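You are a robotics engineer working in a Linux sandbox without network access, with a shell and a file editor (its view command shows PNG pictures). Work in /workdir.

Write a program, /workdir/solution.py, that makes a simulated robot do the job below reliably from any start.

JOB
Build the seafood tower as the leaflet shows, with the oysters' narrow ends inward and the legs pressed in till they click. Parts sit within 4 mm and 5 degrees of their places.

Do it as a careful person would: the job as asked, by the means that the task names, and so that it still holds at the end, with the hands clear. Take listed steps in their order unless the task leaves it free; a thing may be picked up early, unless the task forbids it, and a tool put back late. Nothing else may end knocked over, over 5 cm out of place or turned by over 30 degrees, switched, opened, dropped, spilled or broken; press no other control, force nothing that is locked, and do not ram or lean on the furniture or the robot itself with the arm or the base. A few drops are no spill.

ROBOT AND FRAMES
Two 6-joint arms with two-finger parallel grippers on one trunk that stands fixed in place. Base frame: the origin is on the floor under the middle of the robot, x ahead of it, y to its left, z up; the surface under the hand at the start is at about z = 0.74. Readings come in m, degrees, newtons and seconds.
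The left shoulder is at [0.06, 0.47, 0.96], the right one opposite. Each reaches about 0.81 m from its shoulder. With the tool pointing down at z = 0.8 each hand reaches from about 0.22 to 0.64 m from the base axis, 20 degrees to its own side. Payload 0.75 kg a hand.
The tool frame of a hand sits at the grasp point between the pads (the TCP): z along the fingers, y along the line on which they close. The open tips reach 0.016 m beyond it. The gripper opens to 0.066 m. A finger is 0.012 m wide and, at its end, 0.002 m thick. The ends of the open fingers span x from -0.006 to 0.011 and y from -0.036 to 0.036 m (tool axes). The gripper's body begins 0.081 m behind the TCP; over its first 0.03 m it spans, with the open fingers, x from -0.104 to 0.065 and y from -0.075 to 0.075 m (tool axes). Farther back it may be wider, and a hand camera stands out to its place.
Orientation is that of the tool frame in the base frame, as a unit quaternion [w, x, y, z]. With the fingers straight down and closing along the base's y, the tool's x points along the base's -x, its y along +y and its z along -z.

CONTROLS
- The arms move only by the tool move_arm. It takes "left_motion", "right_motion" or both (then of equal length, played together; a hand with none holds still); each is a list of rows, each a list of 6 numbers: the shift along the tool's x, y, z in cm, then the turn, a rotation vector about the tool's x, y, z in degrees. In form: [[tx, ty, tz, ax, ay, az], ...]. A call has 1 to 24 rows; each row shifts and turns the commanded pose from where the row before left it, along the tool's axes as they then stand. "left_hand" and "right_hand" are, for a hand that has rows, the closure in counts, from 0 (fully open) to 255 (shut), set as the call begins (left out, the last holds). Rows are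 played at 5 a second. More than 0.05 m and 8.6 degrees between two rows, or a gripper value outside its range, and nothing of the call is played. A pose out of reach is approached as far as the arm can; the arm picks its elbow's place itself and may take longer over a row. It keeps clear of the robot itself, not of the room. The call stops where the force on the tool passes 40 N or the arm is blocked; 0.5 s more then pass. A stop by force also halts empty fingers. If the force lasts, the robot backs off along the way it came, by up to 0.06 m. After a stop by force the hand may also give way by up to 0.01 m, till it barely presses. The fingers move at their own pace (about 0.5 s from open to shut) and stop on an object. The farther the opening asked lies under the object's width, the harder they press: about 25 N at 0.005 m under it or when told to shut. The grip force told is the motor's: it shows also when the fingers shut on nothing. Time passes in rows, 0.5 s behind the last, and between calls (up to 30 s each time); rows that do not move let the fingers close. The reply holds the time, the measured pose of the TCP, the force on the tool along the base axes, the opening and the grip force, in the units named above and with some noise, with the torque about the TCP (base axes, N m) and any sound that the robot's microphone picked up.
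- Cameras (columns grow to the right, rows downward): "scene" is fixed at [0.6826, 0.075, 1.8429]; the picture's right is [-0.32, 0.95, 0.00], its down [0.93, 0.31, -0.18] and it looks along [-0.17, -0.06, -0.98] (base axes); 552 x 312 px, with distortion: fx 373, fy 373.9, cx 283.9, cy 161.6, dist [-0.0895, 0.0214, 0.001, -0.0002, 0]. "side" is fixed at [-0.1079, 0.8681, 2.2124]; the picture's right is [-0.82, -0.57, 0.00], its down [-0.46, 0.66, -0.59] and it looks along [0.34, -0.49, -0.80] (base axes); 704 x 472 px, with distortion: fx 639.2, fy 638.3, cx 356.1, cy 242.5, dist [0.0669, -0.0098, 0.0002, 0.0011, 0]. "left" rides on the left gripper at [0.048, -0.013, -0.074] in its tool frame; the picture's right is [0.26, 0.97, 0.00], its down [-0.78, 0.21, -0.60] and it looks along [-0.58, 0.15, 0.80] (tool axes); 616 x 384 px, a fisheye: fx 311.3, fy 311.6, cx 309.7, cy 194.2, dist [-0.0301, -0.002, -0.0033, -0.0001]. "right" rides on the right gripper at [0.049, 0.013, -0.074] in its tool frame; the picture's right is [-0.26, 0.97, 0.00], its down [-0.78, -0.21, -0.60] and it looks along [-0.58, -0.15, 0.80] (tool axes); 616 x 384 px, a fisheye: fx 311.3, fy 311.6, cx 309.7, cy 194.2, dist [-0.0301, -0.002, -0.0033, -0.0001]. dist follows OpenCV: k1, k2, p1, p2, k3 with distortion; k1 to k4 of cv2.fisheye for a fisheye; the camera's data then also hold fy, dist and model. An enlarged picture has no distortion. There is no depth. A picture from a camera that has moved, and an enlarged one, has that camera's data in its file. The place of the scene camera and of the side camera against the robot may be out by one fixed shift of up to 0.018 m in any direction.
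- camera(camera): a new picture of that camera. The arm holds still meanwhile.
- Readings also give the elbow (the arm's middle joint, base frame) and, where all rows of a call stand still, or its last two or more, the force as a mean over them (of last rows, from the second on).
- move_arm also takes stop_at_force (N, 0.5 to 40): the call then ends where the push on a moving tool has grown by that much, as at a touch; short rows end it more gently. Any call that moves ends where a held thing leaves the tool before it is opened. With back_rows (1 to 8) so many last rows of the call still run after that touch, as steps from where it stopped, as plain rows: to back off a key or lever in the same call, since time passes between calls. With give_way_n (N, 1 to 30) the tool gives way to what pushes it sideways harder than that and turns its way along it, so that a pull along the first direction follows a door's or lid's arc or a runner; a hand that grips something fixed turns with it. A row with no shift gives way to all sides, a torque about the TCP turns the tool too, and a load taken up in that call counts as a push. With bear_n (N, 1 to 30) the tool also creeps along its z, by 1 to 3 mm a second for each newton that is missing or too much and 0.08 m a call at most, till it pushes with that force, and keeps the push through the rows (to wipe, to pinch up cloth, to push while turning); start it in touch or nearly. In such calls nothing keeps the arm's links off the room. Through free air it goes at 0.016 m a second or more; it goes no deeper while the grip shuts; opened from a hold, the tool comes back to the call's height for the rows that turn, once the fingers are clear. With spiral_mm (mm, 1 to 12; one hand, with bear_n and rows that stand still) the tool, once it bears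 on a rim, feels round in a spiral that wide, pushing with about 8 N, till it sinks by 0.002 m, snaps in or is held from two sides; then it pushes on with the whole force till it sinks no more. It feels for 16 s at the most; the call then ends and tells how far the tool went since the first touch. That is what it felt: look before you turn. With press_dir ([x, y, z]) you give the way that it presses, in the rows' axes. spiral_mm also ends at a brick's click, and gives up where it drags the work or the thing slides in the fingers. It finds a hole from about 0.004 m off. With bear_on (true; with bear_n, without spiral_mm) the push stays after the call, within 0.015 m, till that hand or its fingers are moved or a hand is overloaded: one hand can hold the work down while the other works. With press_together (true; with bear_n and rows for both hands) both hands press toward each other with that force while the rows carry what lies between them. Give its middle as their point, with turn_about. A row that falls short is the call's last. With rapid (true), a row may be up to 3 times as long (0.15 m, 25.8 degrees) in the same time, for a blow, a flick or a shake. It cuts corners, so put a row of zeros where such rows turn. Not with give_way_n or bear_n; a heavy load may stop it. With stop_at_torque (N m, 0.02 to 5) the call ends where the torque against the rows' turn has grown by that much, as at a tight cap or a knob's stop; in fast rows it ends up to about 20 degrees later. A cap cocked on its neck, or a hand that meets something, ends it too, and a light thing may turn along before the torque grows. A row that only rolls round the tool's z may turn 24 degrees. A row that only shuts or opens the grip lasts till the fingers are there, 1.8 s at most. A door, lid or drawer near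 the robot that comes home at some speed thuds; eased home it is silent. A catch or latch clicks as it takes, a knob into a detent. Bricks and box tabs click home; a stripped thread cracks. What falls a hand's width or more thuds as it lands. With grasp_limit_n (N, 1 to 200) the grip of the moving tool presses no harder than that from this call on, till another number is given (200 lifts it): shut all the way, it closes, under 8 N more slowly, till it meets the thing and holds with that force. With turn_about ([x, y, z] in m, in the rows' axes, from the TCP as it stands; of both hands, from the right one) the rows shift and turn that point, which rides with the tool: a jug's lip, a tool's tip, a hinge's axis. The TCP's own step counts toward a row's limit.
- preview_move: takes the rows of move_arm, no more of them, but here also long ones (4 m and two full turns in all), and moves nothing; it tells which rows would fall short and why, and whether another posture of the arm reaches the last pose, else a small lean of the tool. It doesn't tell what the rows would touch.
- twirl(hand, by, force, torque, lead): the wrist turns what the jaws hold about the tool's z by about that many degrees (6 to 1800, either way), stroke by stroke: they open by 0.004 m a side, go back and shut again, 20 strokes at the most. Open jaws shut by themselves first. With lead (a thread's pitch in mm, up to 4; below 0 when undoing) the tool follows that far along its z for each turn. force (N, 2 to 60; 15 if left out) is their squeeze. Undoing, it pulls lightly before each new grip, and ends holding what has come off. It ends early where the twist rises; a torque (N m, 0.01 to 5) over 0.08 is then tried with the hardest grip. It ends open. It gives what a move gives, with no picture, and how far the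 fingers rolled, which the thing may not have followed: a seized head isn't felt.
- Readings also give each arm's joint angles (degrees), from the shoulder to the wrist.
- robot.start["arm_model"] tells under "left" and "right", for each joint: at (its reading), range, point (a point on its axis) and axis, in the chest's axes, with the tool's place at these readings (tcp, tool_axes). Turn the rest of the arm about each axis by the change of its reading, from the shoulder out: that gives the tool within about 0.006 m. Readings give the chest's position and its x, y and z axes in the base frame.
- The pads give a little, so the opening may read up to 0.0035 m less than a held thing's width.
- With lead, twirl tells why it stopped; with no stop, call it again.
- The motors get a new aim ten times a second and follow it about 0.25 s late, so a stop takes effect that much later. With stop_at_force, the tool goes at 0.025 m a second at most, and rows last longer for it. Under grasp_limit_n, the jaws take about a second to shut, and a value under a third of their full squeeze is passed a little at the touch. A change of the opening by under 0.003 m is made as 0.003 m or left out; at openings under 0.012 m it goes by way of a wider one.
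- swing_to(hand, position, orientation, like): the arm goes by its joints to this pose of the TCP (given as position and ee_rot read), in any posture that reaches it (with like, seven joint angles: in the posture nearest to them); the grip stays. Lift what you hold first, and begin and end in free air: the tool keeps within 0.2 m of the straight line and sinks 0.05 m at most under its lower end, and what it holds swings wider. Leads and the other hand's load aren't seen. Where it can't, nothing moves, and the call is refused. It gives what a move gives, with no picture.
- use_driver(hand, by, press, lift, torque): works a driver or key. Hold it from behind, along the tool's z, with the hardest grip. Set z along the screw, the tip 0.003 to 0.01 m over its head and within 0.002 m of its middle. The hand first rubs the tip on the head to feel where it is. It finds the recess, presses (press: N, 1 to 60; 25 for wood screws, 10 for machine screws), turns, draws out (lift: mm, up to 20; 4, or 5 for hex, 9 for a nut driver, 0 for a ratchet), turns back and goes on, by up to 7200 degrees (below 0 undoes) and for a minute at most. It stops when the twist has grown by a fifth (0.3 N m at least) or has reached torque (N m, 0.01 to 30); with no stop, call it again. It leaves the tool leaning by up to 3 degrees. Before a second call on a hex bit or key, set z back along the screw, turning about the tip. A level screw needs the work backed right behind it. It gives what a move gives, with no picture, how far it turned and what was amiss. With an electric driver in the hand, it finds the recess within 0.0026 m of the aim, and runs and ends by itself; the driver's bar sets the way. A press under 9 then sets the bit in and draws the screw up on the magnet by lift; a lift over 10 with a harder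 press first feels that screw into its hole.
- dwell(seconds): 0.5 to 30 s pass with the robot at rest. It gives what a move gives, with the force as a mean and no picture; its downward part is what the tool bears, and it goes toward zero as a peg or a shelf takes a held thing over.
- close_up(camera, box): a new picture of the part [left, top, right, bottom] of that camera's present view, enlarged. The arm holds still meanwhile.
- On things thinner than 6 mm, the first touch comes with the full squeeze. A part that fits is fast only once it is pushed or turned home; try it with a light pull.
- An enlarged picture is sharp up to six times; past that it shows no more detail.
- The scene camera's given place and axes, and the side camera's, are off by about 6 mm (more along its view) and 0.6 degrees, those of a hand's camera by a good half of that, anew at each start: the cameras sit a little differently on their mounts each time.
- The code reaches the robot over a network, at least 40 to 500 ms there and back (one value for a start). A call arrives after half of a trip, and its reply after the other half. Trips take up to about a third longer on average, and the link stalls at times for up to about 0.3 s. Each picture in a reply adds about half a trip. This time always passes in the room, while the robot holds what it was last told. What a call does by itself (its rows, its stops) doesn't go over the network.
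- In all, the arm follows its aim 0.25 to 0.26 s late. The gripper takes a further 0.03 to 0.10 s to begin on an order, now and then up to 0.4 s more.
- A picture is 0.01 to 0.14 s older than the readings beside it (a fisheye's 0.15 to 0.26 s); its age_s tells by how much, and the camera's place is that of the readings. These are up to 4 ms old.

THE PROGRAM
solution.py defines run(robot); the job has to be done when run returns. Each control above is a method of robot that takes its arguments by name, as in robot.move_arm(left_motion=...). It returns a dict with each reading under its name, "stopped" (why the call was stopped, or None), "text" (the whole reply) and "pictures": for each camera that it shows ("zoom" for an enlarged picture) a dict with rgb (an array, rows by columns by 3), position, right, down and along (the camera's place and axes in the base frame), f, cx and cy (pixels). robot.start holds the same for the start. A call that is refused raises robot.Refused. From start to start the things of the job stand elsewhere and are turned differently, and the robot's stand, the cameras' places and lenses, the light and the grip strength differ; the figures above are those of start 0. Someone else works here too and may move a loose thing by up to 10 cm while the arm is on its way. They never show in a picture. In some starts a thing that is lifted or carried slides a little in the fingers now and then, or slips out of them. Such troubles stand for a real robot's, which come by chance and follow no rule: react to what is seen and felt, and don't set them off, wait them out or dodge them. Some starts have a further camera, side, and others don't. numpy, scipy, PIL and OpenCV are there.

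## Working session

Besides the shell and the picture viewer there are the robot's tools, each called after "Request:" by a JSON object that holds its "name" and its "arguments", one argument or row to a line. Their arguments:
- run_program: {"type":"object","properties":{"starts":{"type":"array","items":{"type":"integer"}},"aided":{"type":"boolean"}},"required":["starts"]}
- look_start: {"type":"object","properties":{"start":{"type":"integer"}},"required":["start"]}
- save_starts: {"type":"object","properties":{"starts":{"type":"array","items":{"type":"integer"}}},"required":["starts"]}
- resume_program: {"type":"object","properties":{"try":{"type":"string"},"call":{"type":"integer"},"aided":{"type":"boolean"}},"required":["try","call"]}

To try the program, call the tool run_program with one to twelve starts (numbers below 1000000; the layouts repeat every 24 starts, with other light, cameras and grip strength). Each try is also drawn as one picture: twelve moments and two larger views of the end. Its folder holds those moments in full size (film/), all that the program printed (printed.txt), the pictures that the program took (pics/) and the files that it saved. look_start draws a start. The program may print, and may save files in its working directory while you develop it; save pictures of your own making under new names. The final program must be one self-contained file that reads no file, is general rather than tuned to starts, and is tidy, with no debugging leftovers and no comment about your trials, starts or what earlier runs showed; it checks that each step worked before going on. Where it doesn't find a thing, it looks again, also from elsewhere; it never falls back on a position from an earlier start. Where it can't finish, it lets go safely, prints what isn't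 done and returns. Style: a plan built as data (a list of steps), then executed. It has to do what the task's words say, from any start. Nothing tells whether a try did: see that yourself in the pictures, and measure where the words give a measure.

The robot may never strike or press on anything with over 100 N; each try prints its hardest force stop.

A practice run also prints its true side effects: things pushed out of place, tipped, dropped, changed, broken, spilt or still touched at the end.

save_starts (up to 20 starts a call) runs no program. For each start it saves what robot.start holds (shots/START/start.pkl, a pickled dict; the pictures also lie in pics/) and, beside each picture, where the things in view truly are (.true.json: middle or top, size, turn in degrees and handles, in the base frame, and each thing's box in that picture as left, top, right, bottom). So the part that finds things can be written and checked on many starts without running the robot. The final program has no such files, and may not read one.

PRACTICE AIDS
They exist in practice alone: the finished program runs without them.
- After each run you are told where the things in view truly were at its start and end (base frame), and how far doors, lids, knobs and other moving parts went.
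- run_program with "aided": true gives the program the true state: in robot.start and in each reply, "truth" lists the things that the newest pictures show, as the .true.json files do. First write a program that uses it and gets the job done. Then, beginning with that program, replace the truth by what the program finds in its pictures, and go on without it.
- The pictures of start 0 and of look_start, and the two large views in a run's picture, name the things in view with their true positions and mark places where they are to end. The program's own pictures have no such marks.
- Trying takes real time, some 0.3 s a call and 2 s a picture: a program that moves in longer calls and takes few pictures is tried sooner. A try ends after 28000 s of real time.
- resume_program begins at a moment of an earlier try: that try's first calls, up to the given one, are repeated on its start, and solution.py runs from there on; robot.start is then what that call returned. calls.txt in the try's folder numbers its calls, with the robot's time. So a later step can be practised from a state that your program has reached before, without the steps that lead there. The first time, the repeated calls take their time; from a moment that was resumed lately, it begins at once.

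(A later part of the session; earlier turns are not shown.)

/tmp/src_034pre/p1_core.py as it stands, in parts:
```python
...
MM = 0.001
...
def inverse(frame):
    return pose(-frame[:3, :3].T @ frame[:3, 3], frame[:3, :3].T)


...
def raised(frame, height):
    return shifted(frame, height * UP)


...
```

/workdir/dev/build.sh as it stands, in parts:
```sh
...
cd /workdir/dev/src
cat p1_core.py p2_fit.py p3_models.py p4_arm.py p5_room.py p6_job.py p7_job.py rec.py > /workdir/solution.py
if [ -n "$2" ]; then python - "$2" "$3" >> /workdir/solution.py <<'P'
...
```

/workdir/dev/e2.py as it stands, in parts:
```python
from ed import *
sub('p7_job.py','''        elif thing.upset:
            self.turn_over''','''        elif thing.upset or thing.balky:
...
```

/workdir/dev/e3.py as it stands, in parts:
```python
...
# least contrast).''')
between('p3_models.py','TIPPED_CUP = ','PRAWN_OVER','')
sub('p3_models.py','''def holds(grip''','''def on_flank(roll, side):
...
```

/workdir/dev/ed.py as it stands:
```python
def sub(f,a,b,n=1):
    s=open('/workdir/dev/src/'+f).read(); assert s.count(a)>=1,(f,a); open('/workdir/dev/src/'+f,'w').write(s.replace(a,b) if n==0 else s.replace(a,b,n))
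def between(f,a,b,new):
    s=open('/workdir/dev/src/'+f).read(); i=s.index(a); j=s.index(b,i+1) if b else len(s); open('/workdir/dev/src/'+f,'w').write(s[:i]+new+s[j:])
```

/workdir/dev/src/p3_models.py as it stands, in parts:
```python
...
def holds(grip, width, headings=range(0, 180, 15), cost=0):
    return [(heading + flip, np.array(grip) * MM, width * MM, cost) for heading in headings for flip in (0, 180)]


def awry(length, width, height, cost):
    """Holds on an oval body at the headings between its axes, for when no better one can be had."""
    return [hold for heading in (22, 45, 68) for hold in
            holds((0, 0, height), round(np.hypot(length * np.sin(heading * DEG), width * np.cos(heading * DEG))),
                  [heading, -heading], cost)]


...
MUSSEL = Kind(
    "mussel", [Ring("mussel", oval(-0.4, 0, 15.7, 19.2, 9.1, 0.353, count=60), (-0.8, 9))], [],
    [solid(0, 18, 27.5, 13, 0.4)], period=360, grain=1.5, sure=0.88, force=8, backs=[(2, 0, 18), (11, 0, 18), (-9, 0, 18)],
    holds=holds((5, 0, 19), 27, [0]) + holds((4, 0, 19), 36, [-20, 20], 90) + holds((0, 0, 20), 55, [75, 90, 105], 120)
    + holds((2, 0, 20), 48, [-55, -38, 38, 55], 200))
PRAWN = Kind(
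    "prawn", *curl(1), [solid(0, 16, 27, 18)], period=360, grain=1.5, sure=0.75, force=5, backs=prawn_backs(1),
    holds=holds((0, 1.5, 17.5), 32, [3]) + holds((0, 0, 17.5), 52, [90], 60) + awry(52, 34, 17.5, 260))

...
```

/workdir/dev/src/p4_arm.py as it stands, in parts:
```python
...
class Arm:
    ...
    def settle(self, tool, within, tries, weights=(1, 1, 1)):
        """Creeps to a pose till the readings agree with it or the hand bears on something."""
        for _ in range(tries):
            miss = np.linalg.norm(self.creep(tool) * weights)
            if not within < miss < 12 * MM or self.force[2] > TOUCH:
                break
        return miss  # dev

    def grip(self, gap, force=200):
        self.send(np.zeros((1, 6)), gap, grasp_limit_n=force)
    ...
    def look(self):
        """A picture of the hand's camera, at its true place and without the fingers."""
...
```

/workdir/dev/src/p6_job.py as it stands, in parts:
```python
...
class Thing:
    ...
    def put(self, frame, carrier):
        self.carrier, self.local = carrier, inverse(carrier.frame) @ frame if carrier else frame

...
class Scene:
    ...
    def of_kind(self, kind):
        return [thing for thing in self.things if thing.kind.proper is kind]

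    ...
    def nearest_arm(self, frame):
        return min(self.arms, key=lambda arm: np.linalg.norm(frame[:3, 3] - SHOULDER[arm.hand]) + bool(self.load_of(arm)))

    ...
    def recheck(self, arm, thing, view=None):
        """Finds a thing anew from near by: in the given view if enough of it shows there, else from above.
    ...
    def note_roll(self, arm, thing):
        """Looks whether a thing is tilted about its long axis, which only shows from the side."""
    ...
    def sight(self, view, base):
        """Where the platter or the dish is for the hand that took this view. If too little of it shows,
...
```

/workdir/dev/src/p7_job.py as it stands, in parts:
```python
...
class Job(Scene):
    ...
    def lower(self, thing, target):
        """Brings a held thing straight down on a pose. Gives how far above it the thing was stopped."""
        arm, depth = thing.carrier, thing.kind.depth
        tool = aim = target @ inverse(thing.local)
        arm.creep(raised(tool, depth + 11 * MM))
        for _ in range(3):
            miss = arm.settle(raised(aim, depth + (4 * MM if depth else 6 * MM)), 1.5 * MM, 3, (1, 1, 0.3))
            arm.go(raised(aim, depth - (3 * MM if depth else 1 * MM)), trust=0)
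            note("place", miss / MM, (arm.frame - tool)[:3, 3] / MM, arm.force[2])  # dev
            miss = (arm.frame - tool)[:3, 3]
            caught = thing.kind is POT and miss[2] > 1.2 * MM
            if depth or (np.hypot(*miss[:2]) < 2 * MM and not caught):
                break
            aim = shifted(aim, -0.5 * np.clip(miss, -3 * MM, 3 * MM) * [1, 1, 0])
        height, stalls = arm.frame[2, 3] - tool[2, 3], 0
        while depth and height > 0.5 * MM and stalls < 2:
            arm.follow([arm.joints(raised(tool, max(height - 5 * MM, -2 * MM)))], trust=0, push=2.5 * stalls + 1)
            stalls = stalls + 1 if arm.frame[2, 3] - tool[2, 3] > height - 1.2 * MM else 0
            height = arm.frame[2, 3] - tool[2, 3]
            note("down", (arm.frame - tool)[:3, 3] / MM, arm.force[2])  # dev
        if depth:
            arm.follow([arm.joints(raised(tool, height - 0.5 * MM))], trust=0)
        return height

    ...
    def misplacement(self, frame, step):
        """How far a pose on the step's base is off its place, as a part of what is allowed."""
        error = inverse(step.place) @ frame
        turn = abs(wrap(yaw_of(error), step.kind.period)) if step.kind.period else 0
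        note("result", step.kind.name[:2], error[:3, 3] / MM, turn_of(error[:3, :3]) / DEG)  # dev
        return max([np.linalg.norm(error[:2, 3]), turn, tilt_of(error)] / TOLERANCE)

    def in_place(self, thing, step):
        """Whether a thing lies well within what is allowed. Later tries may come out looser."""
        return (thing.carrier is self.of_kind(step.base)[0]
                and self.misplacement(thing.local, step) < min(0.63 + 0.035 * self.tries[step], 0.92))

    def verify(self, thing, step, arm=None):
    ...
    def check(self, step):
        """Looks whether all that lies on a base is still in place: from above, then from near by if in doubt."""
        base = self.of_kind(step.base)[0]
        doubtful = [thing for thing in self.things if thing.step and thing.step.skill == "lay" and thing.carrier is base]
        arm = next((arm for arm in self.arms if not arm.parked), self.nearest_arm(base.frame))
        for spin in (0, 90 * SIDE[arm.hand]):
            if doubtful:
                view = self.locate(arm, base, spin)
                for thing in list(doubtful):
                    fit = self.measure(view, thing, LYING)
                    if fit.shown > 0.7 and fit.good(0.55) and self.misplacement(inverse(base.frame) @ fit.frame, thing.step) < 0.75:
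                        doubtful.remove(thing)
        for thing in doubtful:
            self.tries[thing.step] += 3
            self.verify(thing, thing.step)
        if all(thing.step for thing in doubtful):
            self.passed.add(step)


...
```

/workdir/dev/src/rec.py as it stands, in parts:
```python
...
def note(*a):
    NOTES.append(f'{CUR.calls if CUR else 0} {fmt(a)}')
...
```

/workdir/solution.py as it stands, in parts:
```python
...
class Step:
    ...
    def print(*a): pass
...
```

```bash
cd /workdir/dev; cat ed.py; cat > e4.py <<'E'
from ed import *
sub('p3_models.py', '''    holds=holds((5, 0, 19), 27, [0]) + holds((4, 0, 19), 36, [-20, 20], 90) + holds((0, 0, 20), 55, [75, 90, 105], 120)
    + holds((2, 0, 20), 48, [-55, -38, 38, 55], 200))''', '''    holds=holds((5, 0, 21.5), 27, [0]) + holds((4, 0, 21), 36, [-20, 20], 90) + holds((0, 0, 21), 55, [75, 90, 105], 120)
    + holds((2, 0, 21), 48, [-55, -38, 38, 55], 200))''')
sub('p3_models.py', '''holds=holds((0, 1.5, 17.5), 32, [3]) + holds((0, 0, 17.5), 52, [90], 60) + awry(52, 34, 17.5, 260))''',
 '''holds=holds((0, 1.5, 18.5), 32, [3]) + holds((0, 0, 18), 52, [90], 60) + awry(52, 34, 18, 260))''')
sub('p4_arm.py', '''                break
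        return miss  # dev
''', '''                return
''')
sub('p7_job.py', '''            miss = arm.settle(raised(aim, depth''', '''            arm.settle(raised(aim, depth''')
sub('p7_job.py', '''note("place", miss / MM, (arm.frame''', '''note("place", 0.0, (arm.frame''')
sub('p7_job.py', '''        """Whether a thing lies well within what is allowed. Later tries may come out looser."""
        return (thing.carrier is self.of_kind(step.base)[0]
                and self.misplacement(thing.local, step) < min(0.63 + 0.035 * self.tries[step], 0.92))
''', '''        """Whether a thing lies well within what is allowed. The margin shrinks with each time that it was laid,
        and is small for one that has passed before."""
        layings = len(self.taken[step]) - len(self.botched[step])
        allowed = 0.8 if thing.step else 0.64 + 0.02 * layings
        return (thing.carrier is self.of_kind(step.base)[0]
                and self.misplacement(thing.local, step) < max(allowed, 0.05 * self.tries[step]))
''')
E
python e4.py; grep -n "def verify" -A 14 src/p7_job.py
```

```text
def sub(f,a,b,n=1):
    s=open('/workdir/dev/src/'+f).read(); assert s.count(a)>=1,(f,a); open('/workdir/dev/src/'+f,'w').write(s.replace(a,b) if n==0 else s.replace(a,b,n))
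def between(f,a,b,new):
    s=open('/workdir/dev/src/'+f).read(); i=s.index(a); j=s.index(b,i+1) if b else len(s); open('/workdir/dev/src/'+f,'w').write(s[:i]+new+s[j:])
268:    def verify(self, thing, step, arm=None):
269-        """Counts a step as done if a view from near by shows its thing in place: the view of the hand
270-        that has just let go of it, or a new one."""
271-        base, thing.step = self.of_kind(step.base)[0], None
272-        arm, view = arm or self.nearest_arm(thing.frame), arm and arm.look()
273-        view = self.recheck(arm, thing, view)
274-        thing.put(base.frame @ inverse(self.sight(view, base)) @ thing.frame, base)
275-        if thing.kind is MUSSEL and self.in_place(thing, step):
276-            self.note_roll(arm, thing)
277-        if self.in_place(thing, step):
278-            thing.step = step
279-
280-    # ------------------------------------------------------------ the steps
281-
282-    def lay(self, step):
```

```bash
cd /workdir/dev; cat > e4.py <<'E'
from ed import *
between('p7_job.py', '    def in_place(', '    # ------------------------------------------------------------ the steps', '''    def in_place(self, thing, step, passed=False):
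        """Whether a thing lies well within what is allowed. The margin shrinks from try to try, and is smaller
        for a thing that has passed before."""
        layings = len(self.taken[step]) - len(self.botched[step])
        allowed = max(0.64 + 0.02 * layings, 0.05 * self.tries[step], 0.77 * passed)
        return thing.carrier is self.of_kind(step.base)[0] and self.misplacement(thing.local, step) < allowed

    def verify(self, thing, step, arm=None):
        """Counts a step as done if a view from near by shows its thing in place: the view of the hand
        that has just let go of it, or a new one."""
        base, passed, thing.step = self.of_kind(step.base)[0], thing.step is step, None
        arm, view = arm or self.nearest_arm(thing.frame), arm and arm.look()
        view = self.recheck(arm, thing, view)
        thing.put(base.frame @ inverse(self.sight(view, base)) @ thing.frame, base)
        if thing.kind is MUSSEL and self.in_place(thing, step, passed):
            self.note_roll(arm, thing)
        if self.in_place(thing, step, passed):
            thing.step = step

''')
sub('p7_job.py', '''            self.tries[thing.step] += 3
''', '')
E
python e4.py; ./build.sh x_all; cat src/x_all.py; cat src/p1_core.py
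```

```text
"""Builds the seafood tower of the leaflet with two soft-jointed arms and their hand cameras."""
import copy
from functools import cache, cached_property

import cv2
import numpy as np
from scipy.interpolate import CubicSpline
from scipy.optimize import least_squares
from scipy.spatial.transform import Rotation

MM = 0.001
DEG = np.pi / 180
HANDS = ("left", "right")
UP = np.array([0.0, 0.0, 1.0])


class Trouble(Exception):
    """A step went wrong in a way that looking again may mend."""


class Missing(Trouble):
    """A part was looked for all over the table in vain."""


class Cramped(Trouble):
    """A move came too near the robot's own body."""


# ---------------------------------------------------------------- geometry

def spin(vector):
    return cv2.Rodrigues(np.asarray(vector, float))[0]


def turn_of(rotation):
    return Rotation.from_matrix(rotation).as_rotvec()


def rot_x(angle):
    return spin([angle, 0, 0])


def rot_y(angle):
    return spin([0, angle, 0])


def rot_z(angle):
    return spin([0, 0, angle])


def pose(position=(0, 0, 0), rotation=np.eye(3)):
    matrix = np.eye(4)
    matrix[:3, :3], matrix[:3, 3] = rotation, position
    return matrix


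def flat(x, y, z, yaw=0.0):
    return pose((x, y, z), rot_z(yaw))


def inverse(frame):
    return pose(-frame[:3, :3].T @ frame[:3, 3], frame[:3, :3].T)


def carry(frame, points):
    return np.asarray(points) @ frame[:3, :3].T + frame[:3, 3]


def shifted(frame, shift):
    return pose(frame[:3, 3] + shift, frame[:3, :3])


def raised(frame, height):
    return shifted(frame, height * UP)


def yaw_of(frame):
    return np.arctan2(frame[1, 0] - frame[0, 1], frame[0, 0] + frame[1, 1])


def tilt_of(frame):
    return np.arccos(np.clip(frame[2, 2], -1, 1))


def turn_between(a, b):
    return np.arccos(np.clip(((a[..., :3, :3] * b[..., :3, :3]).sum((-1, -2)) - 1) / 2, -1, 1))


def levelled(frame):
    return flat(*frame[:3, 3], yaw_of(frame))


def apart(a, b):
    return np.linalg.norm(a[:2, 3] - b[:2, 3])


def wrap(angle, period=2 * np.pi):
    return (angle + period / 2) % period - period / 2


def unit(vectors):
    return vectors / (np.linalg.norm(vectors, axis=-1, keepdims=True) + 1e-12)


def downward(heading, pitch=0.0, roll=0.0):
    """Fingers down, then tipped by pitch toward the heading and by roll across it."""
    return rot_z(heading) @ rot_x(roll) @ rot_y(-pitch) @ np.diag([-1.0, 1.0, -1.0])


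# ---------------------------------------------------------------- kinematics

UPPER_ARM, FOREARM, HAND_LENGTH = np.hypot(0.3, 0.06), 0.3, 0.1997
ELBOW_OFFSET = np.arctan2(0.06, 0.3)
SHOULDER = {"left": np.array([0.06, 0.47, 0.96]), "right": np.array([0.06, -0.47, 0.96])}
SIDE = {"left": 1, "right": -1}
JOINT_LOW = np.array([-170, -100, 24, -170, 10, -170]) * DEG
JOINT_HIGH = np.array([170, 70, 152, 170, 124, 170]) * DEG
LONGEST_REACH = 0.599


def forward(hand, joints):
    """Tool pose for joint angles (both arms counted in the right arm's senses)."""
    waist = rot_z(joints[0])
    elbow = SHOULDER[hand] + waist @ rot_y(joints[1] + ELBOW_OFFSET)[:, 2] * UPPER_ARM
    forearm = waist @ rot_y(joints[1] + joints[2])
    tool = forearm @ rot_z(joints[3]) @ rot_y(joints[4]) @ rot_z(joints[5])
    return pose(elbow + forearm[:, 2] * FOREARM + tool[:, 2] * HAND_LENGTH, tool)


def wrist_of(tools):
    return tools[..., :3, 3] - tools[..., :3, 2] * HAND_LENGTH


def joints_for(hand, tools):
    """Joint angles for one or many tool poses; beyond reach the elbow comes out straight."""
    wrist = wrist_of(tools) - SHOULDER[hand]
    cosine = ((wrist ** 2).sum(-1) - UPPER_ARM ** 2 - FOREARM ** 2) / (2 * UPPER_ARM * FOREARM)
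    bend = np.arccos(np.clip(cosine, -1, 1))
    waist = np.arctan2(wrist[..., 1], wrist[..., 0])
    lean = (np.arctan2(np.hypot(wrist[..., 0], wrist[..., 1]), wrist[..., 2])
            - np.arctan2(FOREARM * np.sin(bend), UPPER_ARM + FOREARM * np.cos(bend)))
    cw, sw, cf, sf = np.cos(waist), np.sin(waist), np.cos(lean + bend), np.sin(lean + bend)
    back = np.stack([np.stack([cw * cf, sw * cf, -sf], -1), np.stack([-sw, cw, 0 * cw], -1),
                     np.stack([cw * sf, sw * sf, cf], -1)], -2)
    m = back @ tools[..., :3, :3]
    return np.stack([waist, lean - ELBOW_OFFSET, bend + ELBOW_OFFSET, np.arctan2(m[..., 1, 2], m[..., 0, 2]),
                     np.arccos(np.clip(m[..., 2, 2], -1, 1)), np.arctan2(m[..., 2, 1], -m[..., 2, 0])], -1)


def bearing(hand, point):
    return np.arctan2(point[1] - SHOULDER[hand][1], point[0] - SHOULDER[hand][0])


def eased(count):
    """Parts of a way after each step, for so many steps at full speed and a gentle start and end."""
    speeds = np.minimum(np.minimum(np.arange(count + 2) + 1, np.arange(count + 2)[::-1] + 1), 3)
    return np.cumsum(speeds) / speeds.sum()


def glide(start, end, step):
    """Poses from start to end; the wrist goes straight and the turn is about the vertical."""
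    change = end[:3, :3] @ start[:3, :3].T
    swing = yaw_of(change)
    tip = turn_of(rot_z(-swing) @ change)
    length = max(np.linalg.norm(end[:3, 3] - start[:3, 3]), np.linalg.norm(wrist_of(end) - wrist_of(start)))
    length += abs(swing) * HAND_LENGTH * np.hypot(*start[:2, 2])
    poses = []
    for share in eased(int(np.hypot(length / step, np.hypot(swing, np.linalg.norm(tip)) / (7 * DEG))) + 1):
        rotation = rot_z(swing * share) @ spin(tip * share) @ start[:3, :3]
        wrist = wrist_of(start) * (1 - share) + wrist_of(end) * share
        poses.append(pose(wrist + rotation[:, 2] * HAND_LENGTH, rotation))
    return poses
```

```bash
cd /workdir/dev; cat > final.py <<'E'
import re,ast,sys,collections
s=''.join(open(f'/workdir/dev/src/{n}.py').read() for n in 'p1_core p2_fit p3_models p4_arm p5_room p6_job p7_job'.split())
s=''.join(l for l in s.splitlines(True) if not l.rstrip().endswith('# dev'))
out=sys.argv[1] if len(sys.argv)>1 else '/workdir/solution.py'
open(out,'w').write(s)
t=ast.parse(s); exec(compile(s,out,'exec'),{})
loads=collections.Counter(n.id for n in ast.walk(t) if isinstance(n,ast.Name) and isinstance(n.ctx,ast.Load))
attrs=collections.Counter(n.attr for n in ast.walk(t) if isinstance(n,ast.Attribute) and isinstance(n.ctx,ast.Load))
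strs={n.value for n in ast.walk(t) if isinstance(n,ast.Constant) and isinstance(n.value,str)}
for n in ast.walk(t):
    if isinstance(n,(ast.FunctionDef,ast.ClassDef)) and not(loads[n.name] or attrs[n.name] or n.name in strs or n.name.startswith('__')): print('unused def',n.name)
    if isinstance(n,ast.Attribute) and isinstance(n.ctx,ast.Store) and not attrs[n.attr]: print('unused attr',n.attr)
    if isinstance(n,ast.alias) and not loads[n.asname or n.name]: print('unused import',n.name)
    if isinstance(n,ast.FunctionDef):
        ld={m.id for m in ast.walk(n) if isinstance(m,ast.Name) and isinstance(m.ctx,ast.Load)}
        for m in ast.walk(n):
            if isinstance(m,ast.Name) and isinstance(m.ctx,ast.Store) and m.id not in ld and m.id!='_': print('unused local',n.name,m.id)
            if isinstance(m,ast.arg) and m.arg not in ld and m.arg not in('self','_'): print('unused arg',n.name,m.arg)
for n in t.body:
    if isinstance(n,ast.Assign):
        for m in ast.walk(n):
            if isinstance(m,ast.Name) and isinstance(m.ctx,ast.Store) and not loads[m.id]: print('unused global',m.id)
import builtins
stores={n.id for n in ast.walk(t) if isinstance(n,ast.Name) and isinstance(n.ctx,ast.Store)}|{n.name for n in ast.walk(t) if isinstance(n,(ast.FunctionDef,ast.ClassDef,ast.ExceptHandler))}|{n.arg for n in ast.walk(t) if isinstance(n,ast.arg)}|{n.asname or n.name for n in ast.walk(t) if isinstance(n,ast.alias)}
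print('undefined',[n for n in loads if n not in stores and not hasattr(builtins,n)])
L=s.splitlines(); print(len(L),'lines; >120:',sum(len(l)>120 for l in L),'max',max(map(len,L)))
E
python final.py /tmp/final.py; cat src/p2_fit.py | head -90
```

```text
unused arg flattened eye
unused arg flattened height
unused arg seen_from eye
unused global HANDS
unused global PRAWN_OVER
unused global PRAWNS_ARCHED
unused global OYSTER_OVER
unused global MUSSEL_OVER
unused global MUSSELS_TIPPED
unused global MUSSEL_LEANING
undefined []
2028 lines; >120: 28 max 132


# ---------------------------------------------------------------- cameras

class View:
    """A picture with its lens, the pose of its camera, and a mask of what is open to view."""

    def __init__(self, picture, balance):
        u, _, vt = np.linalg.svd(np.array([picture["right"], picture["down"], picture["along"]], float).T)
        self.frame = pose(picture["position"], u @ vt)
        self.focal = np.array([picture["f"], picture.get("fy", picture["f"])], float)
        self.centre = np.array([picture["cx"], picture["cy"]], float)
        self.dist, self.fisheye = picture.get("dist"), picture.get("model") == "fisheye"
        self.image = cv2.GaussianBlur((picture["rgb"] * balance).astype(np.float32), (0, 0), 0.7)
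        self.clear = np.ones(self.image.shape[:2], np.float32)

    def pixels(self, points):
        """Pixels of points given in the camera's frame."""
        k = self.dist
        if self.fisheye:
            radius = np.hypot(points[..., 0], points[..., 1]) + 1e-12
            angle = np.arctan2(radius, points[..., 2])
            t = angle * angle
            xy = points[..., :2] * (angle * (1 + t * (k[0] + t * (k[1] + t * (k[2] + t * k[3])))) / radius)[..., None]
        else:
            xy = points[..., :2] / np.maximum(points[..., 2:], 1e-3)
            if k is not None:
                x, y = xy[..., 0], xy[..., 1]
                t = np.minimum(x * x + y * y, 2.0)
                gain = 1 + t * (k[0] + t * (k[1] + t * k[4]))
                xy = np.stack([x * gain + 2 * k[2] * x * y + k[3] * (t + 2 * x * x),
                               y * gain + k[2] * (t + 2 * y * y) + 2 * k[3] * x * y], -1)
        return xy * self.focal + self.centre

    def project(self, points):
        return self.pixels(carry(inverse(self.frame), points))

    def is_over(self, frame):
        return unit(self.frame[:3, 3] - frame[:3, 3])[2] > 0.72

    def on_plane(self, centre, half, step):
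        """The picture as seen from straight above on a level square: colours, mask and the points."""
        line = np.arange(-int(half / step), int(half / step) + 1) * step
        x, y = np.meshgrid(centre[0] + line, centre[1] + line)
        points = np.stack([x, y, np.full_like(x, centre[2])], -1)
        uv = self.project(points)
        blur = 0.4 * step * self.focal[0] / np.linalg.norm(self.frame[:3, 3] - centre)
        image = cv2.GaussianBlur(self.image, (0, 0), blur) if blur > 0.6 else self.image
        return sample(image, uv), sample(self.clear, uv) > 0.5, points

    def seen_at(self, frame):
        view = copy.copy(self)
        view.frame = frame
        return view

    def without(self, bodies):
        """The same view with these convex bodies (sets of points) masked out."""
        view = copy.copy(self)
        view.clear = self.clear.copy()
        share = np.linspace(0, 1, 12)[None, :, None]
        for body in bodies:
            local = carry(inverse(self.frame), body)
            local = local[local[:, 2] > 3 * MM]
            if len(local) > 2:
                corners = cv2.convexHull((local[:, :2] / local[:, 2:]).astype(np.float32))[:, 0]
                corners = unit(np.c_[corners, np.ones(len(corners))])
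                border = (corners[:, None] * (1 - share) + np.roll(corners, -1, 0)[:, None] * share).reshape(-1, 3)
                cv2.fillPoly(view.clear, [np.clip(self.pixels(border), -5000, 5000).round().astype(np.int32)], 0)
        return view


def white_balance(rgb, gain=np.ones(3)):
    """Gains that make those parts of a picture grey that are nearly so with the given gains."""
    pixels = rgb[::2, ::2].reshape(-1, 3).astype(float)
    pixels = pixels[(pixels.min(1) > 60) & (pixels.max(1) < 245)]
    for width in (0.25, 0.2, 0.15, 0.1):
        red, yellow = tint(pixels * gain)
        grey = pixels[(np.abs(red) < 0.6 * width) & (np.abs(yellow) < width)]
        if len(grey) > 100:
            gain = np.median(grey.mean(1, keepdims=True) / grey, axis=0)
    return gain


def sample(image, uv):
    uv = uv.astype(np.float32)
    return cv2.remap(image, uv[..., 0], uv[..., 1], cv2.INTER_LINEAR, borderValue=0)


def tint(rgb):
    """How red (against green) and how yellow (against blue) colours are, whatever their brightness."""
```

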